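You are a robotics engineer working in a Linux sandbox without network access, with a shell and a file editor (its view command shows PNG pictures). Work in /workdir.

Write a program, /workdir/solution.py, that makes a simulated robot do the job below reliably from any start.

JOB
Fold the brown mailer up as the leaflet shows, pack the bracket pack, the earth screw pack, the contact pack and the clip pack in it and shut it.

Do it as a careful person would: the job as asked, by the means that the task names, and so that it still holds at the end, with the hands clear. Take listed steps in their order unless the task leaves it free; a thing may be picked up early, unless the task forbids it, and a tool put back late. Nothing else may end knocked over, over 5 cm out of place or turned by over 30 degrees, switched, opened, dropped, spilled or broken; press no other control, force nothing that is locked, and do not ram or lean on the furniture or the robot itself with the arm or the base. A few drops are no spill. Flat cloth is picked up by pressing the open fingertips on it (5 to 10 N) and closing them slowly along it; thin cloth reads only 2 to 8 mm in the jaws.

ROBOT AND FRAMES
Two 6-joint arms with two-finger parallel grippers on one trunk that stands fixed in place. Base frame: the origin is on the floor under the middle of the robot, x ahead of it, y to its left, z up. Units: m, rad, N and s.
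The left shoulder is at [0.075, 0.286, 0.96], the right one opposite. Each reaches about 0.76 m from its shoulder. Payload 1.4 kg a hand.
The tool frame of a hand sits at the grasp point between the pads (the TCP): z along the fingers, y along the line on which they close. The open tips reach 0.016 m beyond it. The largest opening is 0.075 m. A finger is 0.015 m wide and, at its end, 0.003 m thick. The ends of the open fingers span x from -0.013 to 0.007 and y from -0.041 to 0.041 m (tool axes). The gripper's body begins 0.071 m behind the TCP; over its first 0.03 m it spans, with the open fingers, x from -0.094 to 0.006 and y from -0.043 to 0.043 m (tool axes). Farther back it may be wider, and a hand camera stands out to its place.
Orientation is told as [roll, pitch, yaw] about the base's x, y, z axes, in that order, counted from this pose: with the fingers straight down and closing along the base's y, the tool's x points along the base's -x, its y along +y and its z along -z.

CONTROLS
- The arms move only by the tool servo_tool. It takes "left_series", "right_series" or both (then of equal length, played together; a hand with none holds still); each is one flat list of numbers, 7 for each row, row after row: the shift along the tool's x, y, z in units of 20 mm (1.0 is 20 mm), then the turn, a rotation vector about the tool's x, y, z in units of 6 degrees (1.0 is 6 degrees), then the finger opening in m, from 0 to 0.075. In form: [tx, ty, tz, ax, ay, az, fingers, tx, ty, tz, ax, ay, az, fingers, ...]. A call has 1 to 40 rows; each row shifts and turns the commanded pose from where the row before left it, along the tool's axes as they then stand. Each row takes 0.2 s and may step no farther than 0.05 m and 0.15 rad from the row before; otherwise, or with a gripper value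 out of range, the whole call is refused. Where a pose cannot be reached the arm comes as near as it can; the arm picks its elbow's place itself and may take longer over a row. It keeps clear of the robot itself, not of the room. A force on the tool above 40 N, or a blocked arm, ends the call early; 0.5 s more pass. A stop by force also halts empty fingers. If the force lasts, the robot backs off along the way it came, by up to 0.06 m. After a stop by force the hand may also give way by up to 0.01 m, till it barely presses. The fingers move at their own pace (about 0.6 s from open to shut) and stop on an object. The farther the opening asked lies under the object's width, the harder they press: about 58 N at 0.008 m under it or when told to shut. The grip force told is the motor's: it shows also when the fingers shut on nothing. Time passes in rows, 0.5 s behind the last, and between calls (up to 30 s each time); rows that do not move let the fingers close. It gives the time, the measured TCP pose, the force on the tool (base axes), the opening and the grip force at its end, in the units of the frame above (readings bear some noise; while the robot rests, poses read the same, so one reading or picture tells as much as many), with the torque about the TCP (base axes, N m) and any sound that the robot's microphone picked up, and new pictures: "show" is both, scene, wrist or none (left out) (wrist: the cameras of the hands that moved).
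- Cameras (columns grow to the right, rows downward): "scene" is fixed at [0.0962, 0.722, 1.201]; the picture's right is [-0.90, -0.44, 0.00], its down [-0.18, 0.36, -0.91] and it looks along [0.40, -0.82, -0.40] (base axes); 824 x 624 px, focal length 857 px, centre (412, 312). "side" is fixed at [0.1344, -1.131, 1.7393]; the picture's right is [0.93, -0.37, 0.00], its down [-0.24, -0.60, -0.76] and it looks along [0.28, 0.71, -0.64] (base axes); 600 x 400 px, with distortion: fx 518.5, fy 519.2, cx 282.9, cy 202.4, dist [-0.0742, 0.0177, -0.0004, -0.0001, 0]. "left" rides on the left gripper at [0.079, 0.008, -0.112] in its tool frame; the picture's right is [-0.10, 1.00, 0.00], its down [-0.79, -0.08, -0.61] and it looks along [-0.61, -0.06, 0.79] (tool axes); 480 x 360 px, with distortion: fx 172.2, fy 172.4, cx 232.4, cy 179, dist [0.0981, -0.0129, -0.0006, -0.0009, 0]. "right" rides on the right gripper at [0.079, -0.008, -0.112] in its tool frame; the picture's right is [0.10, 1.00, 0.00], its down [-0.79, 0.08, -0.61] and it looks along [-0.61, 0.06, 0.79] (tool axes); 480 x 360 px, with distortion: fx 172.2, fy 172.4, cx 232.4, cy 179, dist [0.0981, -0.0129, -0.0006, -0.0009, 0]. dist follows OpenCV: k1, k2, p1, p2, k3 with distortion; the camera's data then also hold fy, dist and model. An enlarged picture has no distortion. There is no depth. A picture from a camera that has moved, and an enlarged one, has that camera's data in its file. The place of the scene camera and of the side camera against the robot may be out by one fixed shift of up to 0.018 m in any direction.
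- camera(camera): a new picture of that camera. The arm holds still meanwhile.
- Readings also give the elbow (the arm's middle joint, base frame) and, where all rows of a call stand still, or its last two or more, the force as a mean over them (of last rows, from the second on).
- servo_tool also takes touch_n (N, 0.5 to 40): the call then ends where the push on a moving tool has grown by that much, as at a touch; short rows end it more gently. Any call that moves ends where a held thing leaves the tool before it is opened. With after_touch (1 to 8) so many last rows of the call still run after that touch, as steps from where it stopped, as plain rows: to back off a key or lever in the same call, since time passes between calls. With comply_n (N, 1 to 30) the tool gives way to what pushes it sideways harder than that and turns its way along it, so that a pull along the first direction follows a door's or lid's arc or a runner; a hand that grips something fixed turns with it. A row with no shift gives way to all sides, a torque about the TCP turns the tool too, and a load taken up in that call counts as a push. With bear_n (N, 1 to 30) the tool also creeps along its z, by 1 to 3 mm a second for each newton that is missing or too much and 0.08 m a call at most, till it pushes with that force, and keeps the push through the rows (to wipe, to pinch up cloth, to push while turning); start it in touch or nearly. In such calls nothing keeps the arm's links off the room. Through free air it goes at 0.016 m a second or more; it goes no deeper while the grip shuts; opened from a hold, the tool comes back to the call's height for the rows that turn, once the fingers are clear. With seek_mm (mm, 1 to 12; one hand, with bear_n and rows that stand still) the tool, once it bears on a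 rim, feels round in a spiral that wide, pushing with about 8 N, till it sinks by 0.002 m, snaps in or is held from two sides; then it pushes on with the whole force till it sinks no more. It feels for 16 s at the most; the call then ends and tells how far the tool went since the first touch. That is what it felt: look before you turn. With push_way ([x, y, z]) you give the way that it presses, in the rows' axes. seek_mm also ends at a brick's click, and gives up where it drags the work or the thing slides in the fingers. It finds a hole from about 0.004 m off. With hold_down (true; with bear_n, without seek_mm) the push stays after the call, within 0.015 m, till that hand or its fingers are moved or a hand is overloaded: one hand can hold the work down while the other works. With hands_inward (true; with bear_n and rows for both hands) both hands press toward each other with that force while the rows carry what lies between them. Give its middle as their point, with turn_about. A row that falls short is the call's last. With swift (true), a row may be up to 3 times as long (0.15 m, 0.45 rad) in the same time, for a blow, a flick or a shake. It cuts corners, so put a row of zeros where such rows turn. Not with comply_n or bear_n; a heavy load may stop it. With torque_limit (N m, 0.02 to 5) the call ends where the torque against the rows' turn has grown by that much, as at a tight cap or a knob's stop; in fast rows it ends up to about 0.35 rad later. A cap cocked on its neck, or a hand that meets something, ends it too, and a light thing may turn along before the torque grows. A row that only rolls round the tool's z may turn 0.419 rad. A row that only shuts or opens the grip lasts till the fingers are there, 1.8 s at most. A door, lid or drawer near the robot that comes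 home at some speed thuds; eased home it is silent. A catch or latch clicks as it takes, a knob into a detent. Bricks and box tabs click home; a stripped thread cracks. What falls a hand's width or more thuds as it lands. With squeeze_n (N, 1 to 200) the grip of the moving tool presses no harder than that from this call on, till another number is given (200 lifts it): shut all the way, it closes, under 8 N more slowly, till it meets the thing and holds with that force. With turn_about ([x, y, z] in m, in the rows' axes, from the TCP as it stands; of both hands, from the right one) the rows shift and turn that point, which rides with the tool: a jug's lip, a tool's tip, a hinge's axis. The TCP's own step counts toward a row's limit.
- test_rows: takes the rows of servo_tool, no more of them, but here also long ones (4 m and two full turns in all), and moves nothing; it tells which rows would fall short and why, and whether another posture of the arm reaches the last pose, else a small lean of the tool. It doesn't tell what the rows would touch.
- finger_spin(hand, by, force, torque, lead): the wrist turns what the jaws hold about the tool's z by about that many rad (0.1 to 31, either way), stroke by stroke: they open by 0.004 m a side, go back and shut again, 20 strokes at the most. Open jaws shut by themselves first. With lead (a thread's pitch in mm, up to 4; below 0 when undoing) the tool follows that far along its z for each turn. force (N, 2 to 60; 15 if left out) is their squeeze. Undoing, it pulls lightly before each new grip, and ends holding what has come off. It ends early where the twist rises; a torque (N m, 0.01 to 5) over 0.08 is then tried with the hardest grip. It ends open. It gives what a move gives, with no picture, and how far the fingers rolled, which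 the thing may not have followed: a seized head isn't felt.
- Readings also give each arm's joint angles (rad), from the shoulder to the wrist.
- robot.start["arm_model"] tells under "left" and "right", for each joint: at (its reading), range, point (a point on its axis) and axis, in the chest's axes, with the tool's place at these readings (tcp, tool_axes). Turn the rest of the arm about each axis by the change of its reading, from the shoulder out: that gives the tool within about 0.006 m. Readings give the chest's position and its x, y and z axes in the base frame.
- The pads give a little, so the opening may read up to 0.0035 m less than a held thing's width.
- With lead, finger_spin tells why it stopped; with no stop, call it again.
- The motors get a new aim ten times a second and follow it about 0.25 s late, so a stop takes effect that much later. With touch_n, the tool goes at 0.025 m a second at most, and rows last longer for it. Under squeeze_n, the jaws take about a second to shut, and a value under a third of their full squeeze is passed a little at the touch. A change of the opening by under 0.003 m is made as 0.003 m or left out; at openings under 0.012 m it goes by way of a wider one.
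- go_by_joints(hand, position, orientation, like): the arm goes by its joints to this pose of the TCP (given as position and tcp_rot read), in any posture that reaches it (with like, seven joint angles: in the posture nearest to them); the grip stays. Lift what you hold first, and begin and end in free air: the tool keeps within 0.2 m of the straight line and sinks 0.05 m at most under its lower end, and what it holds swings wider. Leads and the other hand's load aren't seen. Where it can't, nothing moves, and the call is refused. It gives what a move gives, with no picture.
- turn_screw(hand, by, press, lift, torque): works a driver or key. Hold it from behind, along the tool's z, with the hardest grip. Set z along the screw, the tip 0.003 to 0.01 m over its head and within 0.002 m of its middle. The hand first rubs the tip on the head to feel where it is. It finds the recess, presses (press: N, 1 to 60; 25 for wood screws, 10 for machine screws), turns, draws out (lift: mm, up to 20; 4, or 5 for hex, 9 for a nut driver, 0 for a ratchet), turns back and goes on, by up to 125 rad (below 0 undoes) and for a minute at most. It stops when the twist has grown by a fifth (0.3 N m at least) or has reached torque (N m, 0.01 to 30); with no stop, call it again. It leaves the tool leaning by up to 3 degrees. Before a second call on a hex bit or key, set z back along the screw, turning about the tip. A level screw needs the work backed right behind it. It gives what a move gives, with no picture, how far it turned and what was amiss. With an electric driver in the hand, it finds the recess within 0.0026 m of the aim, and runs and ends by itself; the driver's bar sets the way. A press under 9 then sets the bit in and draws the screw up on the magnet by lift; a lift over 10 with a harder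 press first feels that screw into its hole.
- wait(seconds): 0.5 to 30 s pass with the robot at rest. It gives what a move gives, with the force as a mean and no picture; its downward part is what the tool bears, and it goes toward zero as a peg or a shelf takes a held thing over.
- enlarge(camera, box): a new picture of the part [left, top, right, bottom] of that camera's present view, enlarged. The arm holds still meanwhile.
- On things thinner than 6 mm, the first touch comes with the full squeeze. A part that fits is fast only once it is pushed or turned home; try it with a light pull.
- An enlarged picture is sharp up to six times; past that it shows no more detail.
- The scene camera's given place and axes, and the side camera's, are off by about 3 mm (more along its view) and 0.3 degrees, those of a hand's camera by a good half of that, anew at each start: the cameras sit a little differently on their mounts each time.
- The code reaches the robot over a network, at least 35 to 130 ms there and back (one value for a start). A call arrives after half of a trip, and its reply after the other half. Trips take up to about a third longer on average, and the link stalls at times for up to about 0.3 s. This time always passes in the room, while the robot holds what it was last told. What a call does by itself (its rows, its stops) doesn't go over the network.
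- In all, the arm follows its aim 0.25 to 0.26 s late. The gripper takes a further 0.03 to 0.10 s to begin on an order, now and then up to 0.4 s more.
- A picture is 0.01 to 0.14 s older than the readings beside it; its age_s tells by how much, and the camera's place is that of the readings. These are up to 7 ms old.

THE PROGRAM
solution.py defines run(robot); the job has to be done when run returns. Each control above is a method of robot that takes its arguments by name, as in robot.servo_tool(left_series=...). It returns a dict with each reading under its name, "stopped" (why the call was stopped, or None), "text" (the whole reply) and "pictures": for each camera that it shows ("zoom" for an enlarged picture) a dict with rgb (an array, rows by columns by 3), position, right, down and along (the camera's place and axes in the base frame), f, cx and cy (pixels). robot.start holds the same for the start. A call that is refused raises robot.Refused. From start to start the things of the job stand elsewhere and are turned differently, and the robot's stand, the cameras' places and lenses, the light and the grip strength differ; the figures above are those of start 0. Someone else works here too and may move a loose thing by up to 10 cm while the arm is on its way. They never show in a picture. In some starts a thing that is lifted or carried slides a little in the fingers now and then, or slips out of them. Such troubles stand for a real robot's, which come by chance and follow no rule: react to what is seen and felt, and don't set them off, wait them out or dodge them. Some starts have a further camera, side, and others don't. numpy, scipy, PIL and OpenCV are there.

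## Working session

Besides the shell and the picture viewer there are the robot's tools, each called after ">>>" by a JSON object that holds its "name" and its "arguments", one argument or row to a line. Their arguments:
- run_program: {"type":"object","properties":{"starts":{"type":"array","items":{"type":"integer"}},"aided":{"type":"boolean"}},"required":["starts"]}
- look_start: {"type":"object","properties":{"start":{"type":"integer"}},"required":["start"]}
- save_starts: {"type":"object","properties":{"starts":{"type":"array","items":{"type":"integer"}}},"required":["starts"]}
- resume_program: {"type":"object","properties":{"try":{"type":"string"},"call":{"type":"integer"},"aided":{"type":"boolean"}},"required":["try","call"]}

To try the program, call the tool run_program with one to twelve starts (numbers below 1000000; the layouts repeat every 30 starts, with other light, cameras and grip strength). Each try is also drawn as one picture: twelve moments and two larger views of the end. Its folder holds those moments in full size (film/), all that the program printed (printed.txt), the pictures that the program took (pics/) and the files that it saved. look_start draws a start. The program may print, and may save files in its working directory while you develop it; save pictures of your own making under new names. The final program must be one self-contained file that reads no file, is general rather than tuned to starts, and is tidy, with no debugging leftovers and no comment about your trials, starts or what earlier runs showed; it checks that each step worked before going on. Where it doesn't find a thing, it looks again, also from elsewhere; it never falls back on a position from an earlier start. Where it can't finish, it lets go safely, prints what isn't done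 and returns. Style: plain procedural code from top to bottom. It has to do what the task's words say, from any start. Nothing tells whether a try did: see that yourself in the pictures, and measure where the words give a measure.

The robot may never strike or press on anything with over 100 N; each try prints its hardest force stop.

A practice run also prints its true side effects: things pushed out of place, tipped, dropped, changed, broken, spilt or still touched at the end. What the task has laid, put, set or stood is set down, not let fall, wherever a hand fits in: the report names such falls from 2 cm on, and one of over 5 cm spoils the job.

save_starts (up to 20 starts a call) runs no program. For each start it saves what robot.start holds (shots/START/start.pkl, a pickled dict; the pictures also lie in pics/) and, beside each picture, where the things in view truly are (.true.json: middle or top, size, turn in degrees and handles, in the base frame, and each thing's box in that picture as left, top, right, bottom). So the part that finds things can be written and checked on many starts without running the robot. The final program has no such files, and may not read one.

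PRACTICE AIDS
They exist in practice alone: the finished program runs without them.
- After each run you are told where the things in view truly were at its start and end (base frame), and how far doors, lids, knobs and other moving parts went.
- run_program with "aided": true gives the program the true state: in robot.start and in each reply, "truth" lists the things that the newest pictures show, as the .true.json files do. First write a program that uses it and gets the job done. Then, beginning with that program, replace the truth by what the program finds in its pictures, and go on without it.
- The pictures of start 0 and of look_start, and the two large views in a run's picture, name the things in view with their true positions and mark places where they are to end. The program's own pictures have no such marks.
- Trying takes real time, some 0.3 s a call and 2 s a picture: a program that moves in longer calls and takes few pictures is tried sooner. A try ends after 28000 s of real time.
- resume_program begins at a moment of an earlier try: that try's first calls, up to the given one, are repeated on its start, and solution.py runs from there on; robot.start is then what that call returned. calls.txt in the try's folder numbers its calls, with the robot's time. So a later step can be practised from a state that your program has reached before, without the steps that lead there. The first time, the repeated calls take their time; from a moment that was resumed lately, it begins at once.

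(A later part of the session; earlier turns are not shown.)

```bash
cd /workdir && cat src/c_move.py
```

```text
# ---------------------------------------------------------------- moving
# A waypoint is (position, rotation, opening, push). The push is a force (N, base axes) at a fingertip,
# followed by that tip's place across the tool; it is made by aiming the soft joints beyond the pose.

NO_PUSH = np.zeros(4)


def between(a, b, n):
    turn = logr(a[1].T @ b[1])
    return [(a[0] + (b[0] - a[0]) * i / n, a[1] @ expr(turn * i / n)) for i in range(1, n + 1)]


def steps_between(a, b, step, turn):
    return int(np.ceil(max(np.linalg.norm(b[0] - a[0]) / step, np.linalg.norm(logr(a[1].T @ b[1])) / turn, 1)))


def send(commands, **options):
    """Plays each hand's list of commanded (position, rotation, opening). Tells whether it ran to its end."""
    rows, poses = {h: [] for h in commands}, {h: [ARM[h]['cmd']] for h in commands}
    for i in range(max(map(len, commands.values()))):
        goal = {h: c[min(i, len(c) - 1)] for h, c in commands.items()}
        n = max(steps_between(poses[h][-1], goal[h], 0.048, 0.145) for h in commands)
        for h in commands:
            for p, R in between(poses[h][-1], goal[h], n):
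                p0, R0 = poses[h][-1]
                rows[h].append([*((p - p0) @ R0 / 0.02), *(logr(R0.T @ R) / np.radians(6)), goal[h][2]])
                poses[h].append((p, R))
    for i in range(0, len(rows[h]), 40):
        reply = call('servo_tool', **{h + '_series': np.ravel(rows[h][i:i + 40]).tolist() for h in commands}, **options)
        if reply['stopped'] or 'out of reach' in reply['text'] or 'short by' in reply['text']:
            G['stop'] = reply['text']
            for h in HANDS if reply['stopped'] else commands:
                ARM[h].update(cmd=read(h), sure=False)
            for h in commands:
                ARM[h].update(q=motor(h), way=np.zeros(6), load=np.zeros(6), push=NO_PUSH)
            return False
        for h in commands:
            ARM[h]['cmd'] = poses[h][i:i + 41][-1]
    return True


def command(h):
    """The pose to ask for, so that the arm gets to its aim against its friction and pushes as wanted."""
    a = ARM[h]
    _, R, J, _ = fk(h, a['q'], True)
    force = a['push'][:3]
    torque = J.T @ np.r_[force, np.cross(R @ (-0.002, a['push'][3], 0.016), force)]
    return (*fk(h, a['q'] + a['lag'] * a['way'] + a['bias'] + a['load'] + torque / STIFFNESS), a['w'])


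def plan(h, waypoints, step, turn, unload=False):
    a = ARM[h]
    path, last = [], (*aim(h), a['w'], a['push'])
    for b in waypoints:
        n = max(steps_between(last, b, step, turn), int(np.ceil(np.linalg.norm(b[3] - last[3]) / 4)))
        path += [(p, R, b[2], last[3] + (b[3] - last[3]) * (i + 1) / n) for i, (p, R) in enumerate(between(last, b, n))]
        last = b
    commands, load = [], a['load']
    for i, (p, R, w, push) in enumerate(path):
        q, short = motor_for(h, p, R, a['q'])
        G['short'] = max(G.get('short', 0), short)
        a.update(way=np.clip(a['way'] + (q - a['q']) / 0.003, -1, 1), q=q, w=w, push=push)
        if unload:
            a['load'] = load * (1 - (i + 1) / len(path))
        commands.append(command(h))
    return commands


def go(h, *waypoints, step=0.03, turn=0.13, unload=False, still=0, **options):
    commands = plan(h, waypoints, step, turn, unload)
    return send({h: commands + commands[-1:] * still}, **options)


def go_both(waypoints, step=0.03, turn=0.13, **options):
    return send({h: plan(h, w, step, turn) for h, w in waypoints.items()}, **options)


def settle_command(h):
    """A stop resets the commanded pose; a move by the joints, in free air, makes it known again."""
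    p, R = ARM[h]['cmd']
    try:
        call('go_by_joints', hand=h, position=p.tolist(), like=G['last'][h + '_joint angles'],
             orientation=Rotation.from_matrix(R @ DOWN).as_euler('xyz').tolist())
        ARM[h].update(sure=True, bias=np.zeros(6))
    except G['robot'].Refused:
        pass


def learn(h):
    """Learns from where the tool has come to rest, in free air, how far each joint trails its command."""
    a = ARM[h]
    error = np.clip(a['q'] - motor(h), -0.015, 0.015) * (np.abs(a['way']) > 0.9)
    a['bias'] = np.clip(a['bias'] + 0.3 * error, -0.015, 0.015)
    a['lag'] = np.clip(a['lag'] + 0.3 * error * a['way'], 0.3 * LAG, 1.7 * LAG)


def reach(h, *waypoints, step=0.03, tolerance=1.0):
    """Goes through free air and eases in at the last waypoint, to within tolerance (m) if it can."""
    a = ARM[h]
    if not a['sure'] and go(h, waypoints[0], step=step):
        settle_command(h)
    commands = plan(h, waypoints, step, 0.13)
    before = commands[-2] if len(commands) > 1 else a['cmd']
    ease = between(before, commands[-1], 10)
    if not send({h: commands[:-1] + [(*ease[i], a['w']) for i in (5, 8, 9, 9)]}):
        return False
    learn(h)
    for _ in range(4):
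        if np.linalg.norm(where(h)[0] - aim(h)[0]) < tolerance:
            break
        error = a['q'] - motor(h)
        a['way'] = np.where(np.abs(error) > 0.003, np.sign(error), a['way'])
        send({h: [command(h)] * 2})
        learn(h)
    return True


def take_up(h, limit):
    """Aims the joints farther by what they have fallen behind under a load, adding up to limit newtons in all."""
    a = ARM[h]
    load = a['load'] + 0.7 * (a['q'] - motor(h))
    J = fk(h, a['q'], True)[2][:3]
    force = np.linalg.norm(np.linalg.solve(J / STIFFNESS @ J.T, J @ load))
    a['load'] = load * min(1, limit / (force + 1e-6))
    G['force'] = force  # dev


def follow(h, waypoints, limit=6, step=0.015, tries=1):
    """Goes from waypoint to waypoint against a load, adding up to limit newtons to keep to them."""
    for waypoint in waypoints:
        for _ in range(tries):
            if not go(h, waypoint, step=step):
                return False
            take_up(h, limit)
            note('follow %.1f' % G['force'], h)
            if np.linalg.norm(where(h)[0] - aim(h)[0]) < 0.004:
                break
    return True


def lean(h, roll, pitch, yaw):
    """A tool rotation told in the box frame for the left hand; the right hand's is its mirror image."""
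    return box_axes() @ rx(SIDE[h] * roll) @ ry(pitch) @ rz(SIDE[h] * yaw) @ DOWN


def pitched(h, pitch, roll, yaw):
    """Like lean, but the hand is rolled sideways first and then pitched."""
    return box_axes() @ ry(pitch) @ rx(SIDE[h] * roll) @ rz(SIDE[h] * yaw) @ DOWN


def tip(h, finger, w):
    return np.array([-0.002, SIDE[h] * finger * (w / 2 + 0.0015), 0.015])


def spot(h, xyz, turn, w=0.0, finger=0, push=(0, 0, 0)):
    """The waypoint that puts a fingertip (finger 1 or -1; 0 is midway) at xyz, mirrored for the right hand."""
    mirror = np.array([1, SIDE[h], 1])
    R = turn if np.ndim(turn) == 2 else lean(h, *turn)
    t = tip(h, finger, w)
    corner = 0.004 * abs(R[2, 0]) + 0.0015 * abs(R[2, 1])
    return to_world(mirror * xyz) + (0, 0, corner) - R @ t, R, w, np.r_[box_axes() @ (mirror * push), t[1]]


def tip_place(h, finger=0):
    p, R = where(h)
    return to_box(p + R @ tip(h, finger, G['last'][h + '_gripper_width'])) * (1, SIDE[h], 1)


def press(h, xy, turn, w=0.0, force=22, above=80):
    """Holds the card down on the table."""
    reach(h, spot(h, (*xy, above), turn, w), spot(h, (*xy, 14), turn, w), tolerance=0.003)
    go(h, spot(h, (*xy, 1), turn, w), step=0.004)
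    ARM[h]['q'] = motor(h)
    go(h, (*aim(h), w, np.array([0, 0, -force, 0])))


def let_go(h, back=0.06, up=0.0):
    (p, R), w = aim(h), ARM[h]['w']
    go(h, (p, R, w, NO_PUSH), (p + (0, 0, 0.012), R, w, NO_PUSH), (p - back * R[:, 2] + (0, 0, 0.012 + up), R, w, NO_PUSH))


def fixed(h, xyz, turn=(0, 0, 0)):
    """A waypoint told in the base frame for the left hand, with open fingers."""
    g = SIDE[h]
    return np.multiply(xyz, (1, g, 1)), rx(g * turn[0]) @ ry(turn[1]) @ rz(g * turn[2]) @ DOWN, OPEN, NO_PUSH


def parked(h):
    return fixed(h, (0.3, 0.36, 0.98))


def swing(h, waypoint):
    """Waypoints along the straight line to this one, on which the hand turns the way that its joints allow."""
    p, q = aim(h)[0], ARM[h]['q']
    goal = motor_for(h, *waypoint[:2], ARM[h]['home'])[0]
    return [(p + s * (waypoint[0] - p), true_pose(h, q + s * (goal - q))[1], *waypoint[2:]) for s in (0.25, 0.5, 0.75)] + [waypoint]


def park(h):
    go(h, *swing(h, parked(h)))


def peek(h, xyz=(-50, 170, 130), turn=(-15, -10, -30)):
    """Looks at the mailer, which may have shifted, from this place; failing that, from farther off."""
    disturb(6, 3)
    for place, way in ((xyz, turn), ((-70, 190, 200), (-20, -25, -25)), ((-110, 200, 280), (0, -15, -20))):
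        reach(h, *swing(h, spot(h, place, way, OPEN)))
        if look(h):
            return
    raise Stuck('the mailer is not seen in the shape expected')


# Balls (x, y, z and radius in mm, tool axes) that cover the hand with its camera, and each of its fingers.
HAND_BALLS = [(86, 0, -123, 24), (-44, 0, -120, 32), (-44, 0, -180, 40)] + [(x, y, -80, 24) for x in (-15, -73) for y in (-26, 26)]
FINGER_BALLS = [(-2, 2, 10, 5), (-10, 4, -8, 11), (-28, 10, -42, 22)]


def room(waypoint, points):
    """How far (m) the hand stays from these points, the robot's body, the table, the wall and the leaflet's corner."""
    p, R, w, _ = waypoint
    balls = np.array(HAND_BALLS + [(x, g * (y + 500 * w), z, r) for x, y, z, r in FINGER_BALLS for g in (1, -1)]) / 1000
    centres = p + balls[:, :3] @ R.T
    x, y, z = centres.T
    wall = G['front'] + TABLE_DEPTH
    gaps = [cdist(centres, points).min(1), np.linalg.norm(np.maximum([x - 0.17, np.abs(y) - 0.46, np.abs(z - 0.85) - 0.04], 0), axis=0),
            np.where(balls[:, 3] > 0.02, z - TABLE, 1), wall - x, np.maximum(wall - 0.17 + 0.25 * (z - TABLE) - x, y + 0.12)]
    return (np.min(gaps, 0) - balls[:, 3]).min()


def ease(h, waypoints, points):
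    """1 where the hand gets through these waypoints with room and joint travel to spare; 0 or less where it doesn't."""
    low, high = ARM[h]['range'].T
    q, least = ARM[h]['home'], min(1, min(room(waypoint, points) for waypoint in waypoints) / 0.012)
    for p, R, _, _ in waypoints:
        if least > -1:
            q, short = motor_for(h, p, R, q)
            least = min(least, ((np.minimum(q - low, high - q) - (0, 0, 0.3, 0, 0, 0)).min() - 0.06) / 0.25 - 100 * short)
    return least
```

```bash
cd /workdir && cat src/d_pack.py
```

```text
# ---------------------------------------------------------------- the packs
# For each pack: the hand that takes it, its hues (degrees), its size (mm) and its slot in the mailer (x, y, yaw).
# A grip is (turn, pitch, roll): the way that the hand faces against the pack's length, and how it leans.

PACKS = {'bracket pack': dict(hand='left', hues=(205, 235), size=(110, 40, 24), slot=(30, 0, -90)),
         'earth screw pack': dict(hand='left', hues=(120, 160), size=(55, 40, 18), slot=(-19, 49, 0)),
         'contact pack': dict(hand='right', hues=(14, 27), size=(58, 36, 20), slot=(-19, -1, 0)),
         'clip pack': dict(hand='right', hues=(-12, 11), size=(52, 38, 18), slot=(-19, -50, 0))}
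PLACE = {}
WORK_WIDTH = 0.3
VIEWS = (((0.275, 0.2, 0.995), (0, 0, 0)), ((0.32, 0.37, 0.96), (0, -12, -5)), ((0.38, 0.08, 0.88), (0, -10, -30)),
         ((0.39, 0.17, 0.85), (-25, 0, 0)), ((0.36, 0.05, 0.84), (-10, 15, -80)), ((0.44, 0.08, 0.85), (0, -35, -10)))


def rim(name, place):
    """Points round the top of a pack that lies at this place."""
    ring = [(u, v, 1) for u in np.linspace(-0.5, 0.5, 11) for v in np.linspace(-0.5, 0.5, 5) if 0.5 in (abs(u), abs(v))]
    return np.multiply(ring, PACKS[name]['size']) / 1000 @ rz(place[2]).T + (*place[:2], TABLE)


def obstacles(but=None, mailer=True):
    R, t = map(np.array, zip(*frames(X).values()))
    clouds = [rim(name, place) for name, place in PLACE.items() if name != but]
    return np.vstack(clouds + [placed(R, t, EDGE_PANEL, EDGE_POINT), placed(R, t, INNER_PANEL, INNER_POINT)] * mailer)


def spot_pack(name):
    """Notes where the latest picture shows a pack on the table, and gives how much of its outline is seen."""
    for pixels in blobs(G['view'], PACKS[name]['hues']):
        place, misfit, clear = fit_block(G['view'], pixels, PACKS[name]['size'])
        if misfit < 1.5 + 0.04 * np.ptp(pixels, axis=0).max() and 0.1 < place[0] < 0.8 and abs(place[1]) < 0.72:
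            yaw = PLACE.get(name, place)[2]
            PLACE[name] = np.array([*place[:2], yaw + wrapped(place[2] - yaw, 180)])
            return clear + 0.01
    return 0


def is_packed(name):
    """Whether the latest picture shows this pack inside the mailer's walls."""
    for pixels in blobs(G['view'], PACKS[name]['hues']):
        x, y, _ = to_box(on_level(G['view'], pixels.mean(0), TABLE + 0.018))
        if abs(x) < 56 and abs(y) < 94:
            return True
    return False


def find_pack(name):
    h = PACKS[name]['hand']
    for hand, view in ((h, VIEWS[1]), (h, VIEWS[0]), (h, ((0.3, 0.42, 0.95), (0, 0, 25))), (OTHER[h], VIEWS[0])):
        if hand != h:
            park(h)
        reach(hand, *swing(hand, fixed(hand, *view)))
        look(hand, spread=0)
        if hand != h:
            park(hand)
        if spot_pack(name):
            return
    raise Stuck(f'the {name} is not seen')


def survey():
    """Finds the blank, the packs and the table's edge. The blank, seen from many sides, tells the arms' errors."""
    go_both({h: [(aim(h)[0] + (0, 0, 0.03), *fixed(h, (0, 0, 0))[1:]), parked(h)] for h in HANDS})
    fronts, best = [], {}
    for h in HANDS:
        for view in VIEWS:
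            reach(h, fixed(h, *view))
            if not look(h, **({} if fronts else dict(spread=0.25, turn=177))):
                continue
            if view == VIEWS[0] or not fronts:
                fronts.append(table_front(G['view']))
            for name in PACKS:
                if spot_pack(name):
                    quality = spot_pack(name) / np.linalg.norm(where(h)[0] - (*PLACE[name][:2], TABLE - 0.1))
                    best[name] = max(best.get(name, (0,)), (quality, *PLACE[name]))
        park(h)
    if not fronts:
        raise Stuck('the mailer is not seen')
    G['front'] = max(fronts)
    PLACE.update({name: np.array(found[1:]) for name, found in best.items()})
    for name in PACKS.keys() - best.keys():
        find_pack(name)
        park(PACKS[name]['hand'])


def jaw_span(name, grip):
    return PACKS[name]['size'][0 if grip[0] % 180 else 1] / 1000


def at_pack(name, place, grip, gap=None, lift=0.0, back=0.0):
    """The waypoint that has a pack at this place between the fingertips, gap (m) wider than it or else shut on it."""
    turn, pitch, roll = grip
    R = rz(place[2] + turn) @ rx(roll) @ ry(pitch) @ DOWN
    low = (PACKS[name]['size'][2] - 11 + lift + 3 * abs(sin(pitch))) / 1000 + 0.25 * jaw_span(name, grip) * abs(sin(roll))
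    w = 0.0 if gap is None else min(OPEN, jaw_span(name, grip) + gap)
    return np.array([*place[:2], TABLE + low]) - R @ (-0.003, 0, 0.014 + back / 1000), R, w, NO_PUSH


def grip_ease(name, place, grip, points):
    return ease(PACKS[name]['hand'], [at_pack(name, place, grip, 0.02, *way) for way in ((20, 70), (0, 35), (0, 0), (35, 0))], points)


def easiest_grip(name, grips):
    points = obstacles(but=name)
    scores = [grip_ease(name, PLACE[name], grip, points) for grip in grips]
    costs = [0.025 * abs(roll) + 0.003 * abs(pitch + 12) + 0.15 * bool(turn % 180) for turn, pitch, roll in grips]
    return grips[np.argmax(np.subtract(scores, costs) + 9 * np.greater(scores, 0))] if max(scores) > 0 else None


def holds_pack(name, grip):
    return abs(opening(PACKS[name]['hand']) - jaw_span(name, grip)) < 0.007


def back_off(h):
    p, R = where(h)
    go(h, (p, R, min(OPEN, max(opening(h), 0.04) + 0.012), NO_PUSH), still=2)
    go(h, (p - 0.05 * R[:, 2] + (0, 0, 0.06), R, ARM[h]['w'], NO_PUSH))


def take_pack(name, grips):
    """Takes a pack, after a close look has shown it where it was expected. Gives the grip, or None if none fits."""
    h = PACKS[name]['hand']
    for _ in range(7):
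        grip, was = easiest_grip(name, grips), PLACE[name]
        if grip is None:
            return None
        reach(h, *swing(h, at_pack(name, was, grip, 0.02, 60, 70)), at_pack(name, was, grip, 0.02, 20, 70))
        look(h, spread=0)
        clear = spot_pack(name)
        place = PLACE[name]
        note(f'{name} {grip} {clear:.2f} {place - was}', h)
        if not clear:
            find_pack(name)
        elif clear > 0.7 and np.linalg.norm((place - was) / (0.015, 0.015, 15)) < 1:
            reach(h, at_pack(name, place, grip, 0.02, 0, 40))
            reach(h, at_pack(name, place, grip, 0.02), step=0.012, tolerance=0.002)
            go(h, at_pack(name, place, grip), still=6, squeeze_n=14)
            if holds_pack(name, grip):
                go(h, at_pack(name, place, grip, None, 15), at_pack(name, place, grip, None, 32), step=0.012)
            note('lifted', h)
            if holds_pack(name, grip):
                return grip
            back_off(h)
    raise Stuck(f'the {name} could not be taken')


def carry_pack(name, grip, waypoints):
    """Carries the pack on; tells whether it is still held, and else lifts the empty hand clear."""
    h = PACKS[name]['hand']
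    for _ in range(2):
        if reach(h, *waypoints, step=0.025) or not holds_pack(name, grip):
            break
        waypoints = waypoints[-1:]
    if not holds_pack(name, grip):
        back_off(h)
        return False
    return True


def release_pack(name, place, grip, lift=0.0):
    h = PACKS[name]['hand']
    reach(h, at_pack(name, place, grip, None, lift + 28 * (not grip[2]), 28 * bool(grip[2])), step=0.015, tolerance=0.002)
    go(h, at_pack(name, place, grip, None, lift + 4), at_pack(name, place, grip, None, lift - 2), step=0.006)
    note('down', h)
    go(h, at_pack(name, place, grip, 0.005, lift - 1), still=3)
    go(h, at_pack(name, place, grip, 0.005, lift, 25), at_pack(name, place, grip, 0.005, lift + 40, 70), step=0.015)


def packing_grips(name):
    return [(turn, pitch, 0) for turn in (0, 180) for pitch in ((0, -12) if PACKS[name]['size'][0] > 100 else (-22,))]


def in_the_way(name):
    return (SIDE[PACKS[name]['hand']] * rim(name, PLACE[name])[:, 1]).min() < WORK_WIDTH


def free_place(name, grip):
    """A place beside the work where the pack can be set down from this grip and taken again for packing."""
    g, points = SIDE[PACKS[name]['hand']], obstacles(but=name)
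    places = [(x, g * y, yaw) for x in np.arange(0.33, 0.5, 0.03) for y in (0.34, 0.38, 0.42, 0.46) for yaw in range(0, 360, 45)]
    places.sort(key=lambda p: np.linalg.norm(np.subtract(p[:2], PLACE[name][:2])) + 0.3 * abs(sin(p[2])))
    for place in places:
        edge = rim(name, place)
        if (edge[:, 0].min() > G['front'] + 0.025 and np.abs(edge[:, 1]).min() > WORK_WIDTH + 0.012
                and cdist(edge[:, :2], points[:, :2]).min() > 0.04 and grip_ease(name, place, grip, points) > 0.5
                and max(grip_ease(name, place, again, points) for again in packing_grips(name)) > 0.7):
            return np.array(place)
    return None


def set_aside(name):
    """Moves a pack to a free place beside the work; tells whether it did."""
    h, short = PACKS[name]['hand'], PACKS[name]['size'][0] < 65
    grips = [(turn, pitch, roll) for turn in range(0, 360, 90 if short else 180) for pitch in (30, 15, 0, -22, -40) for roll in (0, -12, 12)]
    for _ in range(4):
        grip = easiest_grip(name, grips)
        if grip is None or free_place(name, grip) is None:
            return False
        grip = take_pack(name, grips)
        if grip is None:
            return False
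        place = free_place(name, grip)
        moved = place is not None
        place = place if moved else PLACE[name]
        if carry_pack(name, grip, swing(h, at_pack(name, place, grip, None, 32))):
            release_pack(name, place, grip)
            PLACE[name] = place
            if moved:
                return True
        else:
            find_pack(name)
    return False


def nudge(name):
    """Slides a pack that no grip fits towards the hand's best reach, with the shut fingertips pressed on it."""
    h, points = PACKS[name]['hand'], obstacles(but=name)

    def stroke(R):
        start = np.r_[PLACE[name][:2], TABLE + PACKS[name]['size'][2] / 1000] - R @ tip(h, 0, 0)
        way = np.r_[(0.4, 0.4 * SIDE[h]) - PLACE[name][:2], 0]
        way /= np.linalg.norm(way)
        return [(start + along * way + (0, 0, up), R, 0.0, force * (0.3 * np.r_[way, 0] - (0, 0, 1, 0)))
                for along, up, force in ((0, 0.07, 0), (0, 0.012, 0), (0, 0, 0), (0, 0, 6), (0.07, 0, 6), (0.07, 0, 0), (0.07, 0.07, 0))]

    turns = [ry(pitch) @ rz(yaw) @ DOWN for pitch in (0, 25, -25) for yaw in range(0, 360, 45)]
    R = max(turns, key=lambda R: ease(h, stroke(R), points))
    if ease(h, stroke(R), points) > 0:
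        reach(h, *swing(h, stroke(R)[0]))
        look(h, spread=0)
        was = PLACE[name]
        if spot_pack(name) and np.linalg.norm((PLACE[name] - was)[:2]) < 0.02:
            reach(h, stroke(R)[1], tolerance=0.002)
            go(h, *stroke(R)[2:], step=0.008)
            note('nudged', h)
    find_pack(name)


def clear_work_area():
    for h in HANDS:
        names = [name for name, pack in PACKS.items() if pack['hand'] == h]
        for name in sorted(names, key=lambda name: -abs(PLACE[name][1])) * 2:
            if in_the_way(name):
                set_aside(name)
        park(h)


def look_inside(h):
    peek(h, (-40, 70, 180), (0, -8, -40))


def pack_in(name):
    h, (x, y, yaw) = PACKS[name]['hand'], PACKS[name]['slot']
    g, long = SIDE[h], PACKS[name]['size'][0] > 100

    def at(x, y):
        return *to_world((x, y, 0))[:2], np.degrees(X[2]) + yaw

    look_inside(h)
    for _ in range(7):
        if is_packed(name):
            del PLACE[name]
            return
        reach(h, spot(h, (-70, 240, 170), (0, -10, -30), OPEN))
        grip = take_pack(name, packing_grips(name))
        if grip is None:
            if not set_aside(name):
                nudge(name)
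            continue
        grip = (0, grip[1], 25 * long)
        beside = swing(h, at_pack(name, at(-15, g * 250), grip, None, 36))
        if carry_pack(name, grip, beside + [at_pack(name, at(-15, g * 195), grip, None, 78)]):
            if carry_pack(name, grip, [at_pack(name, at(min(x, -5), y), grip, None, 78)]):
                release_pack(name, at(x, y), grip, 3 + 4 * long)
        look_inside(h)
        if not is_packed(name):
            find_pack(name)
    raise Stuck(f'the {name} is not in the mailer')


def pack_all():
    for h in HANDS:
        for name, pack in PACKS.items():
            if pack['hand'] == h:
                pack_in(name)
        park(h)
```

```bash
cd /workdir && sed -n 1,290p src/e_fold.py
```

```text
# ---------------------------------------------------------------- folding

# Places of the mailer (x, y, yaw). For work behind its right side it is turned away from the leaflet.
SQUARE, TURNED_LEFT, TURNED_RIGHT = (0.415, 0.0, 0), (0.418, 0.0, 5), (0.4, 0.02, -16)
BESIDE = (-70, 190, 170), (-20, -30, -20)


def flat_place():
    """Where the flat blank lies wholly on the table, with its lid turned away from the leaflet."""
    return np.clip(G['front'] + 0.2, 0.36, 0.40), -0.02, 22


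def drag_stroke(h, contact, goal, z, force=0):
    """Waypoints that keep the shut fingertips on one spot of the blank while it goes to the goal."""
    start, places = X[BOX], []
    for share in np.linspace(0, 1, 5):
        X[BOX] = start + share * (goal - start)
        places.append(to_world((*contact, z)))
    X[BOX] = start
    R, ways = fixed(h, (0, 0, 0), (-6, 0, -15))[1], np.gradient(places, axis=0)
    return [(p - R @ tip(h, 0, 0), R, 0.0, force * np.r_[0.4 * way[:2] / (np.linalg.norm(way) + 0.001), -1, 0]) for p, way in zip(places, ways)]


def drag_contacts(goal):
    """Two spots of the blank, far apart, that the two hands can follow to the goal; None if there are none."""
    spots = [(x, g * y) for x, y in ((-95, 20), (-95, 80), (-30, 140), (30, 140), (0, 200), (95, 80), (150, 60), (210, 60), (270, 50)) for g in (1, -1)]
    points, options = obstacles(mailer=False), {h: [] for h in HANDS}
    for h in HANDS:
        for contact in spots:
            stroke = drag_stroke(h, contact, goal, 3)[::2]
            path = np.array([waypoint[0] for waypoint in stroke])
            if path[:, 0].min() > G['front'] + 0.03:
                options[h].append((ease(h, stroke, points), contact, path[:, 1]))
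    pairs = [(min(a[0], b[0], 0.6) + np.linalg.norm(np.subtract(a[1], b[1])) / 1000, a[1], b[1]) for a in options['left'] for b in options['right']
             if min(a[0], b[0]) > 0 and (a[2] - b[2]).min() > 0.17 and np.linalg.norm(np.subtract(a[1], b[1])) > 240]
    return dict(zip(HANDS, max(pairs)[1:])) if pairs else None


def overlook():
    disturb(15, 8)
    for h in HANDS:
        park(OTHER[h])
        reach(h, *swing(h, fixed(h, (0.3, 0.1, 0.97))))
        if look(h, spread=0.15, turn=72):
            return
    raise Stuck('the blank is not seen')


def drag_blank(x, y, yaw):
    """Slides the flat blank to this place, stroke by stroke, with both hands' fingertips pressed on it."""
    for attempt in range(10):
        overlook()
        turn = wrapped(yaw - np.degrees(X[2]))
        if np.hypot(x - X[0], 0.6 * (y - X[1])) < 0.012 + 0.002 * attempt and abs(turn) < 6:
            return
        # A blank that has far to turn is turned about its middle, well clear of the wall and the leaflet.
        middle = to_world((70, 0, 0))[:2]
        if abs(turn) < 70:
            target = (x, y) + rz(yaw)[:2, 0] * 0.07
            target += np.clip(0.3 * (target - middle), -0.008, 0.008)
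            turn += np.clip(0.25 * turn, -3, 3)
        else:
            target = np.array([min(x + 0.05, G['front'] + 0.2), 0.06])
            turn = np.clip(turn, -65, 65) * (np.linalg.norm(target - middle) < 0.07)
        for share in (1, 0.7, 0.45, 0.25):
            yaw_next = np.degrees(X[2]) + share * turn
            goal = np.r_[middle + share * (target - middle) - rz(yaw_next)[:2, 0] * 0.07, np.radians(yaw_next)]
            contacts = drag_contacts(goal)
            if contacts:
                break
        else:
            break
        print(share, contacts)  # dev
        for h in HANDS:
            reach(h, *swing(h, drag_stroke(h, contacts[h], goal, 120)[0]))
        was = X[BOX]
        disturb(3, 1)
        if not look('left') or np.linalg.norm(X[:2] - was[:2]) > 0.02:
            continue
        for z, step in ((12, 0.03), (1, 0.004)):
            go_both({h: drag_stroke(h, contacts[h], goal, z)[:1] for h in HANDS}, step=step)
        strokes = {h: drag_stroke(h, contacts[h], goal, 3, 8) for h in HANDS}
        go_both({h: [(*stroke[0][:3], np.array([0, 0, -8, 0]))] + stroke for h, stroke in strokes.items()}, step=0.012)
        note('dragged', 'left'); note('dragged', 'right')
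        X[BOX] = was + 0.9 * (goal - was)
        for h in HANDS:
            ARM[h]['q'] = motor(h)
        go_both({h: [(aim(h)[0] + (0, 0, z), aim(h)[1], 0.0, NO_PUSH) for z in (0, 0.02, 0.14)] for h in HANDS})
    raise Stuck('the blank could not be slid into place')


def pinch_fold(h, start, crease, outward, turn, outer, most, goal, length=63.0):
    """One fingertip holds the card down inside a crease while the other finger, beyond the flap's edge, folds it over.

    The flap stands at start degrees; crease is a point on its crease and outward the way it pointed when flat. The hand
    rolls by most degrees and closes until the flap sticks or gets to goal degrees. Gives the angle that it got to."""
    gap = min(45, 70 - length * cos(start) - 1.5 * sin(start))
    first = np.interp(start, (0, 10, 40), (-3, -1, 3))
    axis = np.cross(box_axes() @ (outward[0], SIDE[h] * outward[1], 0), (0, 0, 1))

    def rolled(deg, z, w, force=0, asked=None):
        anchor = np.subtract(crease, np.multiply(outward, gap + 1.5))
        p, R, _, push = spot(h, (*anchor, z), expr(axis * np.radians(deg)) @ lean(h, *turn), w, -outer, (0, 0, -force))
        return p, R, w if asked is None else asked, push * (1, 1, 1, 0.7 if deg < -2 else 1)

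    def width(fold, deg):
        radius = length if fold - deg < 90 else gap * sin(deg) / sin(fold - deg)
        return (gap * cos(deg) + radius * cos(fold - deg) + 1.5 - 0.1 * gap) / 1000

    height = length * sin(start)
    reach(h, rolled(first, height + 60, OPEN), rolled(first, height + 22, OPEN))
    look(h)
    reach(h, rolled(first, height + 11, OPEN), step=0.01, tolerance=0.002)
    note('above', h, -outer)
    go(h, rolled(first, 3, OPEN), step=0.008 if height > 10 else 0.003)
    flat = start < 8
    if not (go(h, rolled(first, 3, OPEN, 16))
            and go(h, rolled(first, 3, 0.072, 20, 0.045 if flat else 0.06), still=5, squeeze_n=16 if flat else 11)):
        note('refused', h, -outer)
        go(h, (*aim(h), OPEN, NO_PUSH), still=3, squeeze_n=200)
        reach(h, rolled(first, 90, OPEN))
        return None
    note('squeeze', h, -outer)
    deg, least = first, max(0.006, width(goal, most))
    for _ in range(14):
        w, was = opening(h), deg
        if w < least + 0.002 or (start < 15 and w < 0.05):
            break
        deg = min(most, deg + 9)
        ran = go(h, rolled(deg, 3, w - 0.002, 22, max(least, w - 0.008)), turn=0.05, step=0.006)
        note('%.0f' % deg, h, -outer)
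        if not ran or (was == most and opening(h) > w - 0.0025):
            break
    w = opening(h)
    call('wait', seconds=3)
    folds = np.arange(deg, 175)
    got = folds[np.argmin([abs(width(fold, deg) - w) for fold in folds])] if w < 0.05 else deg + 10
    if start < 15 and w < 0.05:
        got = 25
    go(h, rolled(deg, 3, w, 12), *[rolled(deg, 3, v, 10) for v in np.arange(w + 0.005, OPEN, 0.005)], rolled(deg, 3, OPEN, 10),
       squeeze_n=200)
    note('open', h, -outer)
    go(h, rolled(6, 3, OPEN, 10), rolled(6, 3, OPEN), rolled(6, 30, OPEN))
    reach(h, rolled(6, 90, OPEN))
    note('done', h, -outer)
    return got


def fold_front_wall(h='left'):
    # Near the robot the pinch is made farther to the right, which keeps the wrist off the robot's body.
    goal, y, roll = 143, *(np.interp(X[0], (0.38, 0.42), ends) for ends in ((0, 65), (-17, -22)))
    for _ in range(12):
        start = angle('front wall')
        if start > 77:
            return
        got = pinch_fold(h, start, (-61.5, y), (-1, 0), (roll, 0, -90), -1, 40 if start > 40 else 44, goal)
        if got is None:
            got, y = 0, max(-50, y - 25)
        goal += 4 * (start > 60)
        expect('front wall', max(start, 0.57 * (got - 9)), 12)
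        for name in ('left front ear', 'right front ear'):
            expect(name, 0, 1 + 2 * (got > 125))
        peek(h, (-50, 110, 130), (-10, 0, -80))
        mark('front')
    raise Stuck('the front wall does not stay up')


def arc(hinge, sign, deg, radius, out):
    """The x and z of a point out mm behind a flap that stands at deg on a crease across x."""
    return hinge + sign * (radius * cos(deg) + out * sin(deg)), 1.5 + radius * sin(deg) - out * cos(deg)


def on_front_wall(h, z=18, w=0.0, down=0, deg=None, y=45, roll=-25):
    """The waypoint that has the standing front wall between the fingers."""
    deg = deg or angle('front wall')
    x, z = arc(-61.5, -1, deg, z, 0)
    return spot(h, (x, y, z), pitched(h, deg - 90, roll, -90), w, 0, (0, 0, -down))


def on_wall_middle(h, z=18, w=0.0):
    return on_front_wall(h, z, w, y=0, roll=-5)


def on_side_wall(h, z=18, w=0.0, down=0):
    return spot(h, (-20, 100.2, z + 14), pitched(h, -33, 0, 0), w, 0, (0, 0, -down))


def take_wall(h, on_wall):
    """Takes a standing wall between the fingers, after a look from above it."""
    for _ in range(5):
        reach(h, *swing(h, on_wall(h, 140, 0.04)), on_wall(h, 115, 0.04))
        was = X[:2].copy()
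        disturb(3, 1)
        if not look(h):
            peek(h)
        elif np.linalg.norm(X[:2] - was) < 0.02:
            reach(h, on_wall(h, 72, 0.04))
            reach(h, on_wall(h, 18, 0.04), step=0.015, tolerance=0.002)
            go(h, on_wall(h), still=5, squeeze_n=50 if on_wall is on_side_wall else 35)
            note('grip', h)
            if 0.0005 < opening(h) < 0.014:
                return
            leave_wall(h, on_wall)
    raise Stuck('the mailer could not be taken by its wall')


def leave_wall(h, on_wall):
    go(h, on_wall(h))
    go(h, on_wall(h, 18, 0.03), still=2, squeeze_n=200)
    go(h, on_wall(h, 110, 0.03))


def raised(waypoint, mm=2):
    return waypoint[0] + (0, 0, mm / 1000), *waypoint[1:]


def carry(h, on_wall, x, y, yaw):
    """Slides the mailer, held by a wall, to this place."""
    start, goal = X[BOX], np.array([x, y, np.radians(yaw)])
    if np.linalg.norm((goal - start) / (0.008, 0.015, 0.05)) > 1:
        path = []
        for share in np.linspace(0, 1, 7):
            X[BOX] = start + share * (goal - start)
            path.append(raised(on_wall(h)))
        go(h, *path, on_wall(h), step=0.015)


def tipped(waypoint, deg):
    """The waypoint carried along when the blank is tipped up on the ends of its right flaps."""
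    p, R, w, push = waypoint
    foot, Q = to_world((56, -233, 0)), expr(box_axes() @ (0.883, 0.469, 0) * np.radians(deg))
    return foot + Q @ (p - foot), Q @ R, w, push


def fork_back_wall(h, tilt=32, gap=0.024):
    """The other hand tips the blank up, this one gets the tuck flap's edge between its fingers and swings the lid over."""
    o = OTHER[h]

    def fork(deg, y=62, w=gap):
        roll = np.interp(deg, (5, 25, 60, 90), (-90, -80, -80, -90))
        x, z = arc(61.5, 1, deg, 195, 0)
        psi = np.interp(deg, (30, 60, 90, 120, 145), (3, -12, -38, -50, -52))
        R = box_axes() @ ry(-np.interp(deg, (0, 100, 154), (0, 100, 126))) @ rz(SIDE[h] * psi) @ rx(SIDE[h] * roll) @ DOWN
        return spot(h, (x, y, z), R, w)

    held = raised(on_wall_middle(o))
    go(o, *[tipped(held, tilt * i / 4) for i in range(1, 5)], step=0.02)
    note('tilt', o)
    reach(h, spot(h, (230, 230, 260), (-45, -20, 0), OPEN), tipped(fork(0, 170, OPEN), tilt), tipped(fork(0, 120, OPEN), tilt))
    note('beside', h)
    go(h, tipped(fork(0, 62, OPEN), tilt), step=0.015)
    note('in', h)
    go(h, tipped(fork(1), tilt), still=2)
    note('fork', h)
    shares = np.linspace(0.1, 1, 10)
    go_both({o: [tipped(held, tilt * (1 - s)) for s in shares], h: [tipped(fork(1 + 27 * s), tilt * (1 - s)) for s in shares]})
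    note('level', h)
    leave_wall(o, on_wall_middle)
    note('free', h)
    turn = (-25, -20, -90)
    go(o, spot(o, (-12, -25, 100), turn), spot(o, (8, -25, 40), turn))
    go(o, spot(o, (8, -25, 14), turn), step=0.008)
    press(o, (8, -25), turn, force=16, above=14)
    note('hold', o)
    for degs in ((40, 55), (70, 82, 92)):
        go(h, *[fork(deg) for deg in degs], step=0.025)
        note(degs[-1], h)
    go(h, *[fork(deg) for deg in (80, 65, 50)], step=0.025)
    let_go(o, 0.1)
    press_strip(o)
    for degs in ((70, 90), (105, 120), (132, 142)):
        go(h, *[fork(deg) for deg in degs], step=0.025)
        note(degs[-1], h)
    go(h, *[fork(deg) for deg in range(130, 75, -12)], fork(75, 62, OPEN), step=0.025)
    note('back', h)
    let_go(h, 0.1)
    go(h, spot(h, (40, 230, 220), (-50, -10, -10), OPEN))


def press_strip(h):
    go(h, spot(h, (-30, 203, 130), (0, -15, 0), 0.048))
    press(h, (-30, 203), (0, -15, 0), 0.048, above=100)
    note('hold', h)


def flatten_back_wall(h, goal=157):
    """The shut fingers reach behind the back wall and press it far past upright, so that it springs back to upright."""
    start = angle('back wall')
```

```bash
cd /workdir && sed -n 290,551p src/e_fold.py
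```

```text
    start = angle('back wall')

    def at(deg, out=5.0, y=65.0, force=0.0):
        x, z = arc(61.5, 1, deg, np.interp(deg, (70, 130), (78, 58)), out)
        turn = [np.interp(deg, (75, 130), ends) for ends in ((30, 22), (-42, -18), (-25, 5))]
        return spot(h, (x, y, z), pitched(h, *turn), 0.0, 0, force * np.array([-sin(deg), 0, cos(deg)]))

    reach(h, spot(h, (110, 210, 170), (-42, 15, -25)), at(start, 35, 150), at(start, 25))
    note('behind', h)
    go(h, *[at(deg, force=np.interp(deg, (80, 130), (1, 3.5))) for deg in np.arange(start, goal - 15, 10)], step=0.012)
    note('push', h)
    follow(h, [at(goal - 8, force=4), at(goal, force=5), at(goal, force=5)], limit=5)
    call('wait', seconds=5)
    go(h, *[at(deg, 8) for deg in np.arange(goal - 8, 86, -10)], at(85, 25), at(85, 35, 150), step=0.015, unload=True)
    go(h, spot(h, (110, 210, 170), (-42, 15, -25)))
    note('done', h)


def fold_back_wall(h='left'):
    o, goal = OTHER[h], 160
    for _ in range(2):
        park(h)
        take_wall(o, on_wall_middle)
        carry(o, on_wall_middle, *flat_place())
        peek(h, (60, 170, 150), (-15, -10, -40))
        fork_back_wall(h)
        expect('back wall', 73, 8)
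        expect('lid', 6, 4)
        peek(h, *BESIDE)
        if angle('back wall') > 45:
            break
        let_go(o, 0.1)
    mark('forked')
    for _ in range(3):
        if not 45 < angle('back wall') < 85:
            break
        flatten_back_wall(h, goal)
        expect('back wall', 88, 5)
        expect('lid', 5, 4)
        for side in HANDS:
            expect(side + ' back ear', -18, 3)
            expect(side + ' front ear', -4, 2)
        peek(h, *BESIDE)
        goal += 3
    let_go(o, 0.1)
    if angle('back wall') < 78:
        raise Stuck('the back wall does not stay up')


def raise_back_wall(h, goal=94):
    """The shut fingers reach behind the lid's wing and push the back wall upright."""
    start, lid = angle('back wall'), angle('lid')

    def at(deg, out, y=122.0):
        x, z = arc(61.5, 1, deg + 0.55 * lid, 138, out)
        return spot(h, (x, y, z), box_axes() @ rz(20 * SIDE[h]) @ rx(-58 * SIDE[h]) @ DOWN)

    reach(h, spot(h, (60, 230, 170), (-40, -10, 0)), at(start, 45, 190))
    go(h, at(start, 45), *[at(deg, 14) for deg in np.linspace(start, goal, 5)], step=0.02)
    note('push', h)
    go(h, at(78, 14), at(78, 35), at(78, 35, 190), spot(h, (60, 230, 170), (-40, -10, 0)), step=0.02)
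    note('done', h)


def sweep_ear(h, end, goal):
    """The shut fingers push an ear round its crease to goal degrees, while the other hand holds the mailer."""
    s = 1 if end == 'back' else -1
    wall, start = angle(end + ' wall'), angle(f'{h} {end} ear')

    def at(deg, out=6.0, up=0.0, force=0.0):
        fold = wall - (np.interp(deg, (0, 60, 150), (0, 0, 10)) if s > 0 else 0) * force / 0.8
        inward, side = np.array([-s * sin(fold), 0, cos(fold)]), np.array([0, 1.0, 0])
        x, z = arc(61.5 * s, s, fold, 24 if s > 0 else 32, 0)
        normal = sin(deg) * side - cos(deg) * inward
        point = (x, 100, z + up) + 40 * (cos(deg) * side + sin(deg) * inward) + out * normal
        if s > 0:
            R = pitched(h, np.interp(deg, (0, 50, 100, 150), (-12, -28, -40, -45)), np.interp(deg, (90, 150), (-48, -26)),
                        np.interp(deg, (20, 80, 150), (35, 50, 40)))
        else:
            R = pitched(h, np.interp(deg, (60, 150), (-20, -8)), -15, 0)
        return spot(h, point, R, 0.0, 0, -force * normal)

    def behind(*shift):
        p, *rest = at(start, 24, 6)
        return p + box_axes() @ shift * 0.001, *rest

    x, y, z = (24, 45 * SIDE[h], 14) if s > 0 and start < 45 else (0, 0, 70)
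    reach(h, behind(x, y, z + 80), behind(x, y, z), tolerance=0.004)
    look(h, spread=0)
    reach(h, behind(0, 0, 0), step=0.012)
    note('behind', h)
    degs = np.r_[np.arange(start, goal - 25, 12), goal - 20]
    for part in np.array_split(degs, 3):
        go(h, *[at(deg, force=0.8) for deg in part], step=0.012)
        note('%.0f' % part[-1], h)
    follow(h, [at(goal - 8, force=0.8), at(goal, force=0.8), at(goal, force=0.8)], limit=2)
    call('wait', seconds=3)
    go(h, *[at(deg, 10) for deg in np.arange(goal - 15, 70, -15)], at(75, 25), at(75, 25, 40), step=0.015, unload=True)
    note('done', h)
    let_go(h, 0.03, 0.03)


def fold_ear(h, end):
    name = f'{h} {end} ear'
    for more in (0, 6, 12):
        sweep_ear(h, end, (155 if end == 'back' else 135) + more)
        expect(name, 82, 10)
        expect('back wall', min(angle('back wall'), 75 if end == 'back' else 90), 5)
        peek(h)
        if angle(name) > 68:
            return
    raise Stuck(f'the {name} does not stay in')


def set_back_wall_upright(h):
    for goal in (94, 98, 103):
        if angle('back wall') < 85:
            raise_back_wall(h, goal)
            expect('back wall', 88, 4)
            peek(h)


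def rolled_about(h, waypoint, y, deg):
    """The waypoint carried along when hand h's side of the mailer is raised by deg about the line at y."""
    p, R, w, push = waypoint
    foot, Q = to_world((0, SIDE[h] * y, 0)), expr(box_axes()[:, 0] * np.radians(SIDE[h] * deg))
    return foot + Q @ (p - foot), Q @ R, w, push


def roll_side(h, first, x=-12):
    o = OTHER[h]

    def finger(y, z, roll, w=0.0, push=(0, 0, 0)):
        return spot(h, (x, y, z), pitched(h, np.interp(roll, (-50, -20), (-18, -30)), roll, 0), w, -1, push)

    def outer(deg):
        force = 1.2 * np.array([0, -sin(deg), cos(deg)])
        off = np.interp(deg, (20, 45), (12, 4))
        radius = np.interp(deg, (45, 80), (108, 100))
        return finger(103.2 + radius * cos(deg) + off * sin(deg), 1.5 + radius * sin(deg) - off * cos(deg), -50, np.interp(deg, (60, 90), (0, 0.06)), force)

    def inner(deg):
        radius = np.interp(deg, (90, 130, 180, 181, 225, 260), (34, 35, 42, 35.5, 41, 46))
        y, z = (103.2 if deg <= 180 else 96.5) + radius * cos(deg) + 3 * sin(deg), 64.6 + radius * sin(deg) - 3 * cos(deg)
        low = np.interp(deg, (90, 135, 180, 225, 260), (55, 50, 42, 24, 16))
        wide = np.interp(deg, (90, 135, 225, 260), (142, 116, 116, 112)) - y
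        force = np.interp(deg, (90, 110, 240), (1.2, 3.2, 2.5)) * np.array([0, -sin(deg), cos(deg)])
        drag = np.interp(deg, (120, 150, 220, 250), (0, 1, 1, 0)) * 1.5 * np.array([0, cos(deg), sin(deg)])
        return finger(y, z, -np.degrees(np.arctan2(z - low, wide)), min(OPEN, np.hypot(z - low, wide) / 1000 - 0.003), force + drag)

    held = on_front_wall(o)
    pivot, tilt = (-236, 8) if first else (-105, 12)
    go(o, rolled_about(h, raised(held), pivot, tilt), step=0.015)
    note('tilt', o)
    reach(h, finger(290, 120, -50), finger(275, 25, -50))
    go(h, finger(208, 18, -50), step=0.015)
    note('under', h)
    go_both({h: [outer(20), outer(28)], o: [held, on_front_wall(o, down=12)]}, step=0.012)
    note('level', h)
    for degs in ((40, 52, 64), (76, 88)):
        go(h, *[outer(deg) for deg in degs], step=0.015)
        note(degs[-1], h, -1)
        if degs[0] == 40:
            go(o, on_front_wall(o, down=12, deg=87))
    for degs in ((100, 112, 124), (136, 148, 160), (170, 180), (192, 204, 215), (226, 237), (248,)):
        go(h, *[inner(deg) for deg in degs], step=0.008, squeeze_n=20)
        note(degs[-1], h, -1)


def press_side_wall(h, force=18):
    """Presses on the top of a side wall, leaning away from the lid's path."""
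    def at(z, down=0):
        return spot(h, (-5, 103, z), pitched(h, -18, -42, 0), 0.009, 0, (0, -0.1 * down, -down))

    reach(h, at(130), at(78), tolerance=0.002)
    go(h, at(63), step=0.004)
    go(h, at(63, force))
    note('pressed', h)


def latch_side(h, x=-12):
    """Pinches the rolled wall upright, strokes it down and presses on it. Tells whether both tabs clicked into the base."""
    def astride(y, z, roll, w, down=0):
        return spot(h, (x, y, z), pitched(h, -30, roll, 0), w, 0, (0, 0, -down))

    G['clicks'] = 0
    go(h, astride(93, 16, 0, 0.028), astride(95, 22, 5, 0.024), step=0.006)
    for _ in range(2):
        go(h, astride(96, 24, 5, 0.018), squeeze_n=60)
        go(h, astride(99.8, 24, 0, 0), still=3)
        note('pinch', h)
        go(h, astride(99.8, 24, 0, 0), still=3, squeeze_n=7)
        go(h, astride(99.8, 20, 0, 0, 8), astride(99.8, 15, 0, 0, 12), step=0.002)
        note('stroke', h)
        go(h, astride(99.8, 14, 0, 0.013, 4), astride(99.8, 11, 0, 0.013, 2), step=0.002, squeeze_n=60)
        note('ease', h)
        if G['clicks'] >= 2:
            break
        go(h, astride(96, 14, 0, 0.02))
    go(h, astride(99.8, 18, 0, 0.03), still=2, squeeze_n=200)
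    go(h, astride(99.8, 110, 0, 0.03))
    note('open', h)
    for force in (18, 24, 28):
        press_side_wall(h, force)
        let_go(h, 0.02, 0.03)
        note('off', h)
        if G['clicks'] >= 2:
            return True
    return False


def fold_side(h, first):
    roll_side(h, first)
    latched = latch_side(h)
    go(OTHER[h], on_front_wall(OTHER[h]))
    if not latched:
        raise Stuck(f'the {h} side wall did not click home')
    for name, deg in (('outer wall', 90), ('wall top', 85), ('inner wall', 95), ('front ear', 90), ('back ear', 90)):
        expect(f'{h} {name}', deg, 1)
    expect('back wall', 89, 2)
    expect('front wall', 88, 2)
    peek(h)


def hold_for(h, on_wall, place):
    """The other hand brings the mailer to this place and holds it there, and this one looks at it."""
    park(h)
    take_wall(OTHER[h], on_wall)
    carry(OTHER[h], on_wall, *place)
    peek(h, *(BESIDE if on_wall is on_side_wall else ()))


def fold_right_ears():
    hold_for('right', on_front_wall, TURNED_RIGHT)
    fold_ear('right', 'back')
    carry('left', on_front_wall, *TURNED_LEFT)
    peek('right')
    fold_ear('right', 'front')
    leave_wall('left', on_front_wall)


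def fold_left_ears():
    hold_for('left', on_front_wall, (0.398, 0.0, 12))
    set_back_wall_upright('left')
    fold_ear('left', 'back')
    set_back_wall_upright('left')
    carry('right', on_front_wall, 0.418, 0.0, -5)
    peek('left')
    fold_ear('left', 'front')


def fold_left_side():
    carry('right', on_front_wall, *SQUARE)
    peek('left')
    fold_side('left', first=True)
    leave_wall('right', on_front_wall)


def fold_right_side():
    hold_for('right', on_front_wall, SQUARE)
    fold_side('right', first=False)
    leave_wall('left', on_front_wall)
```

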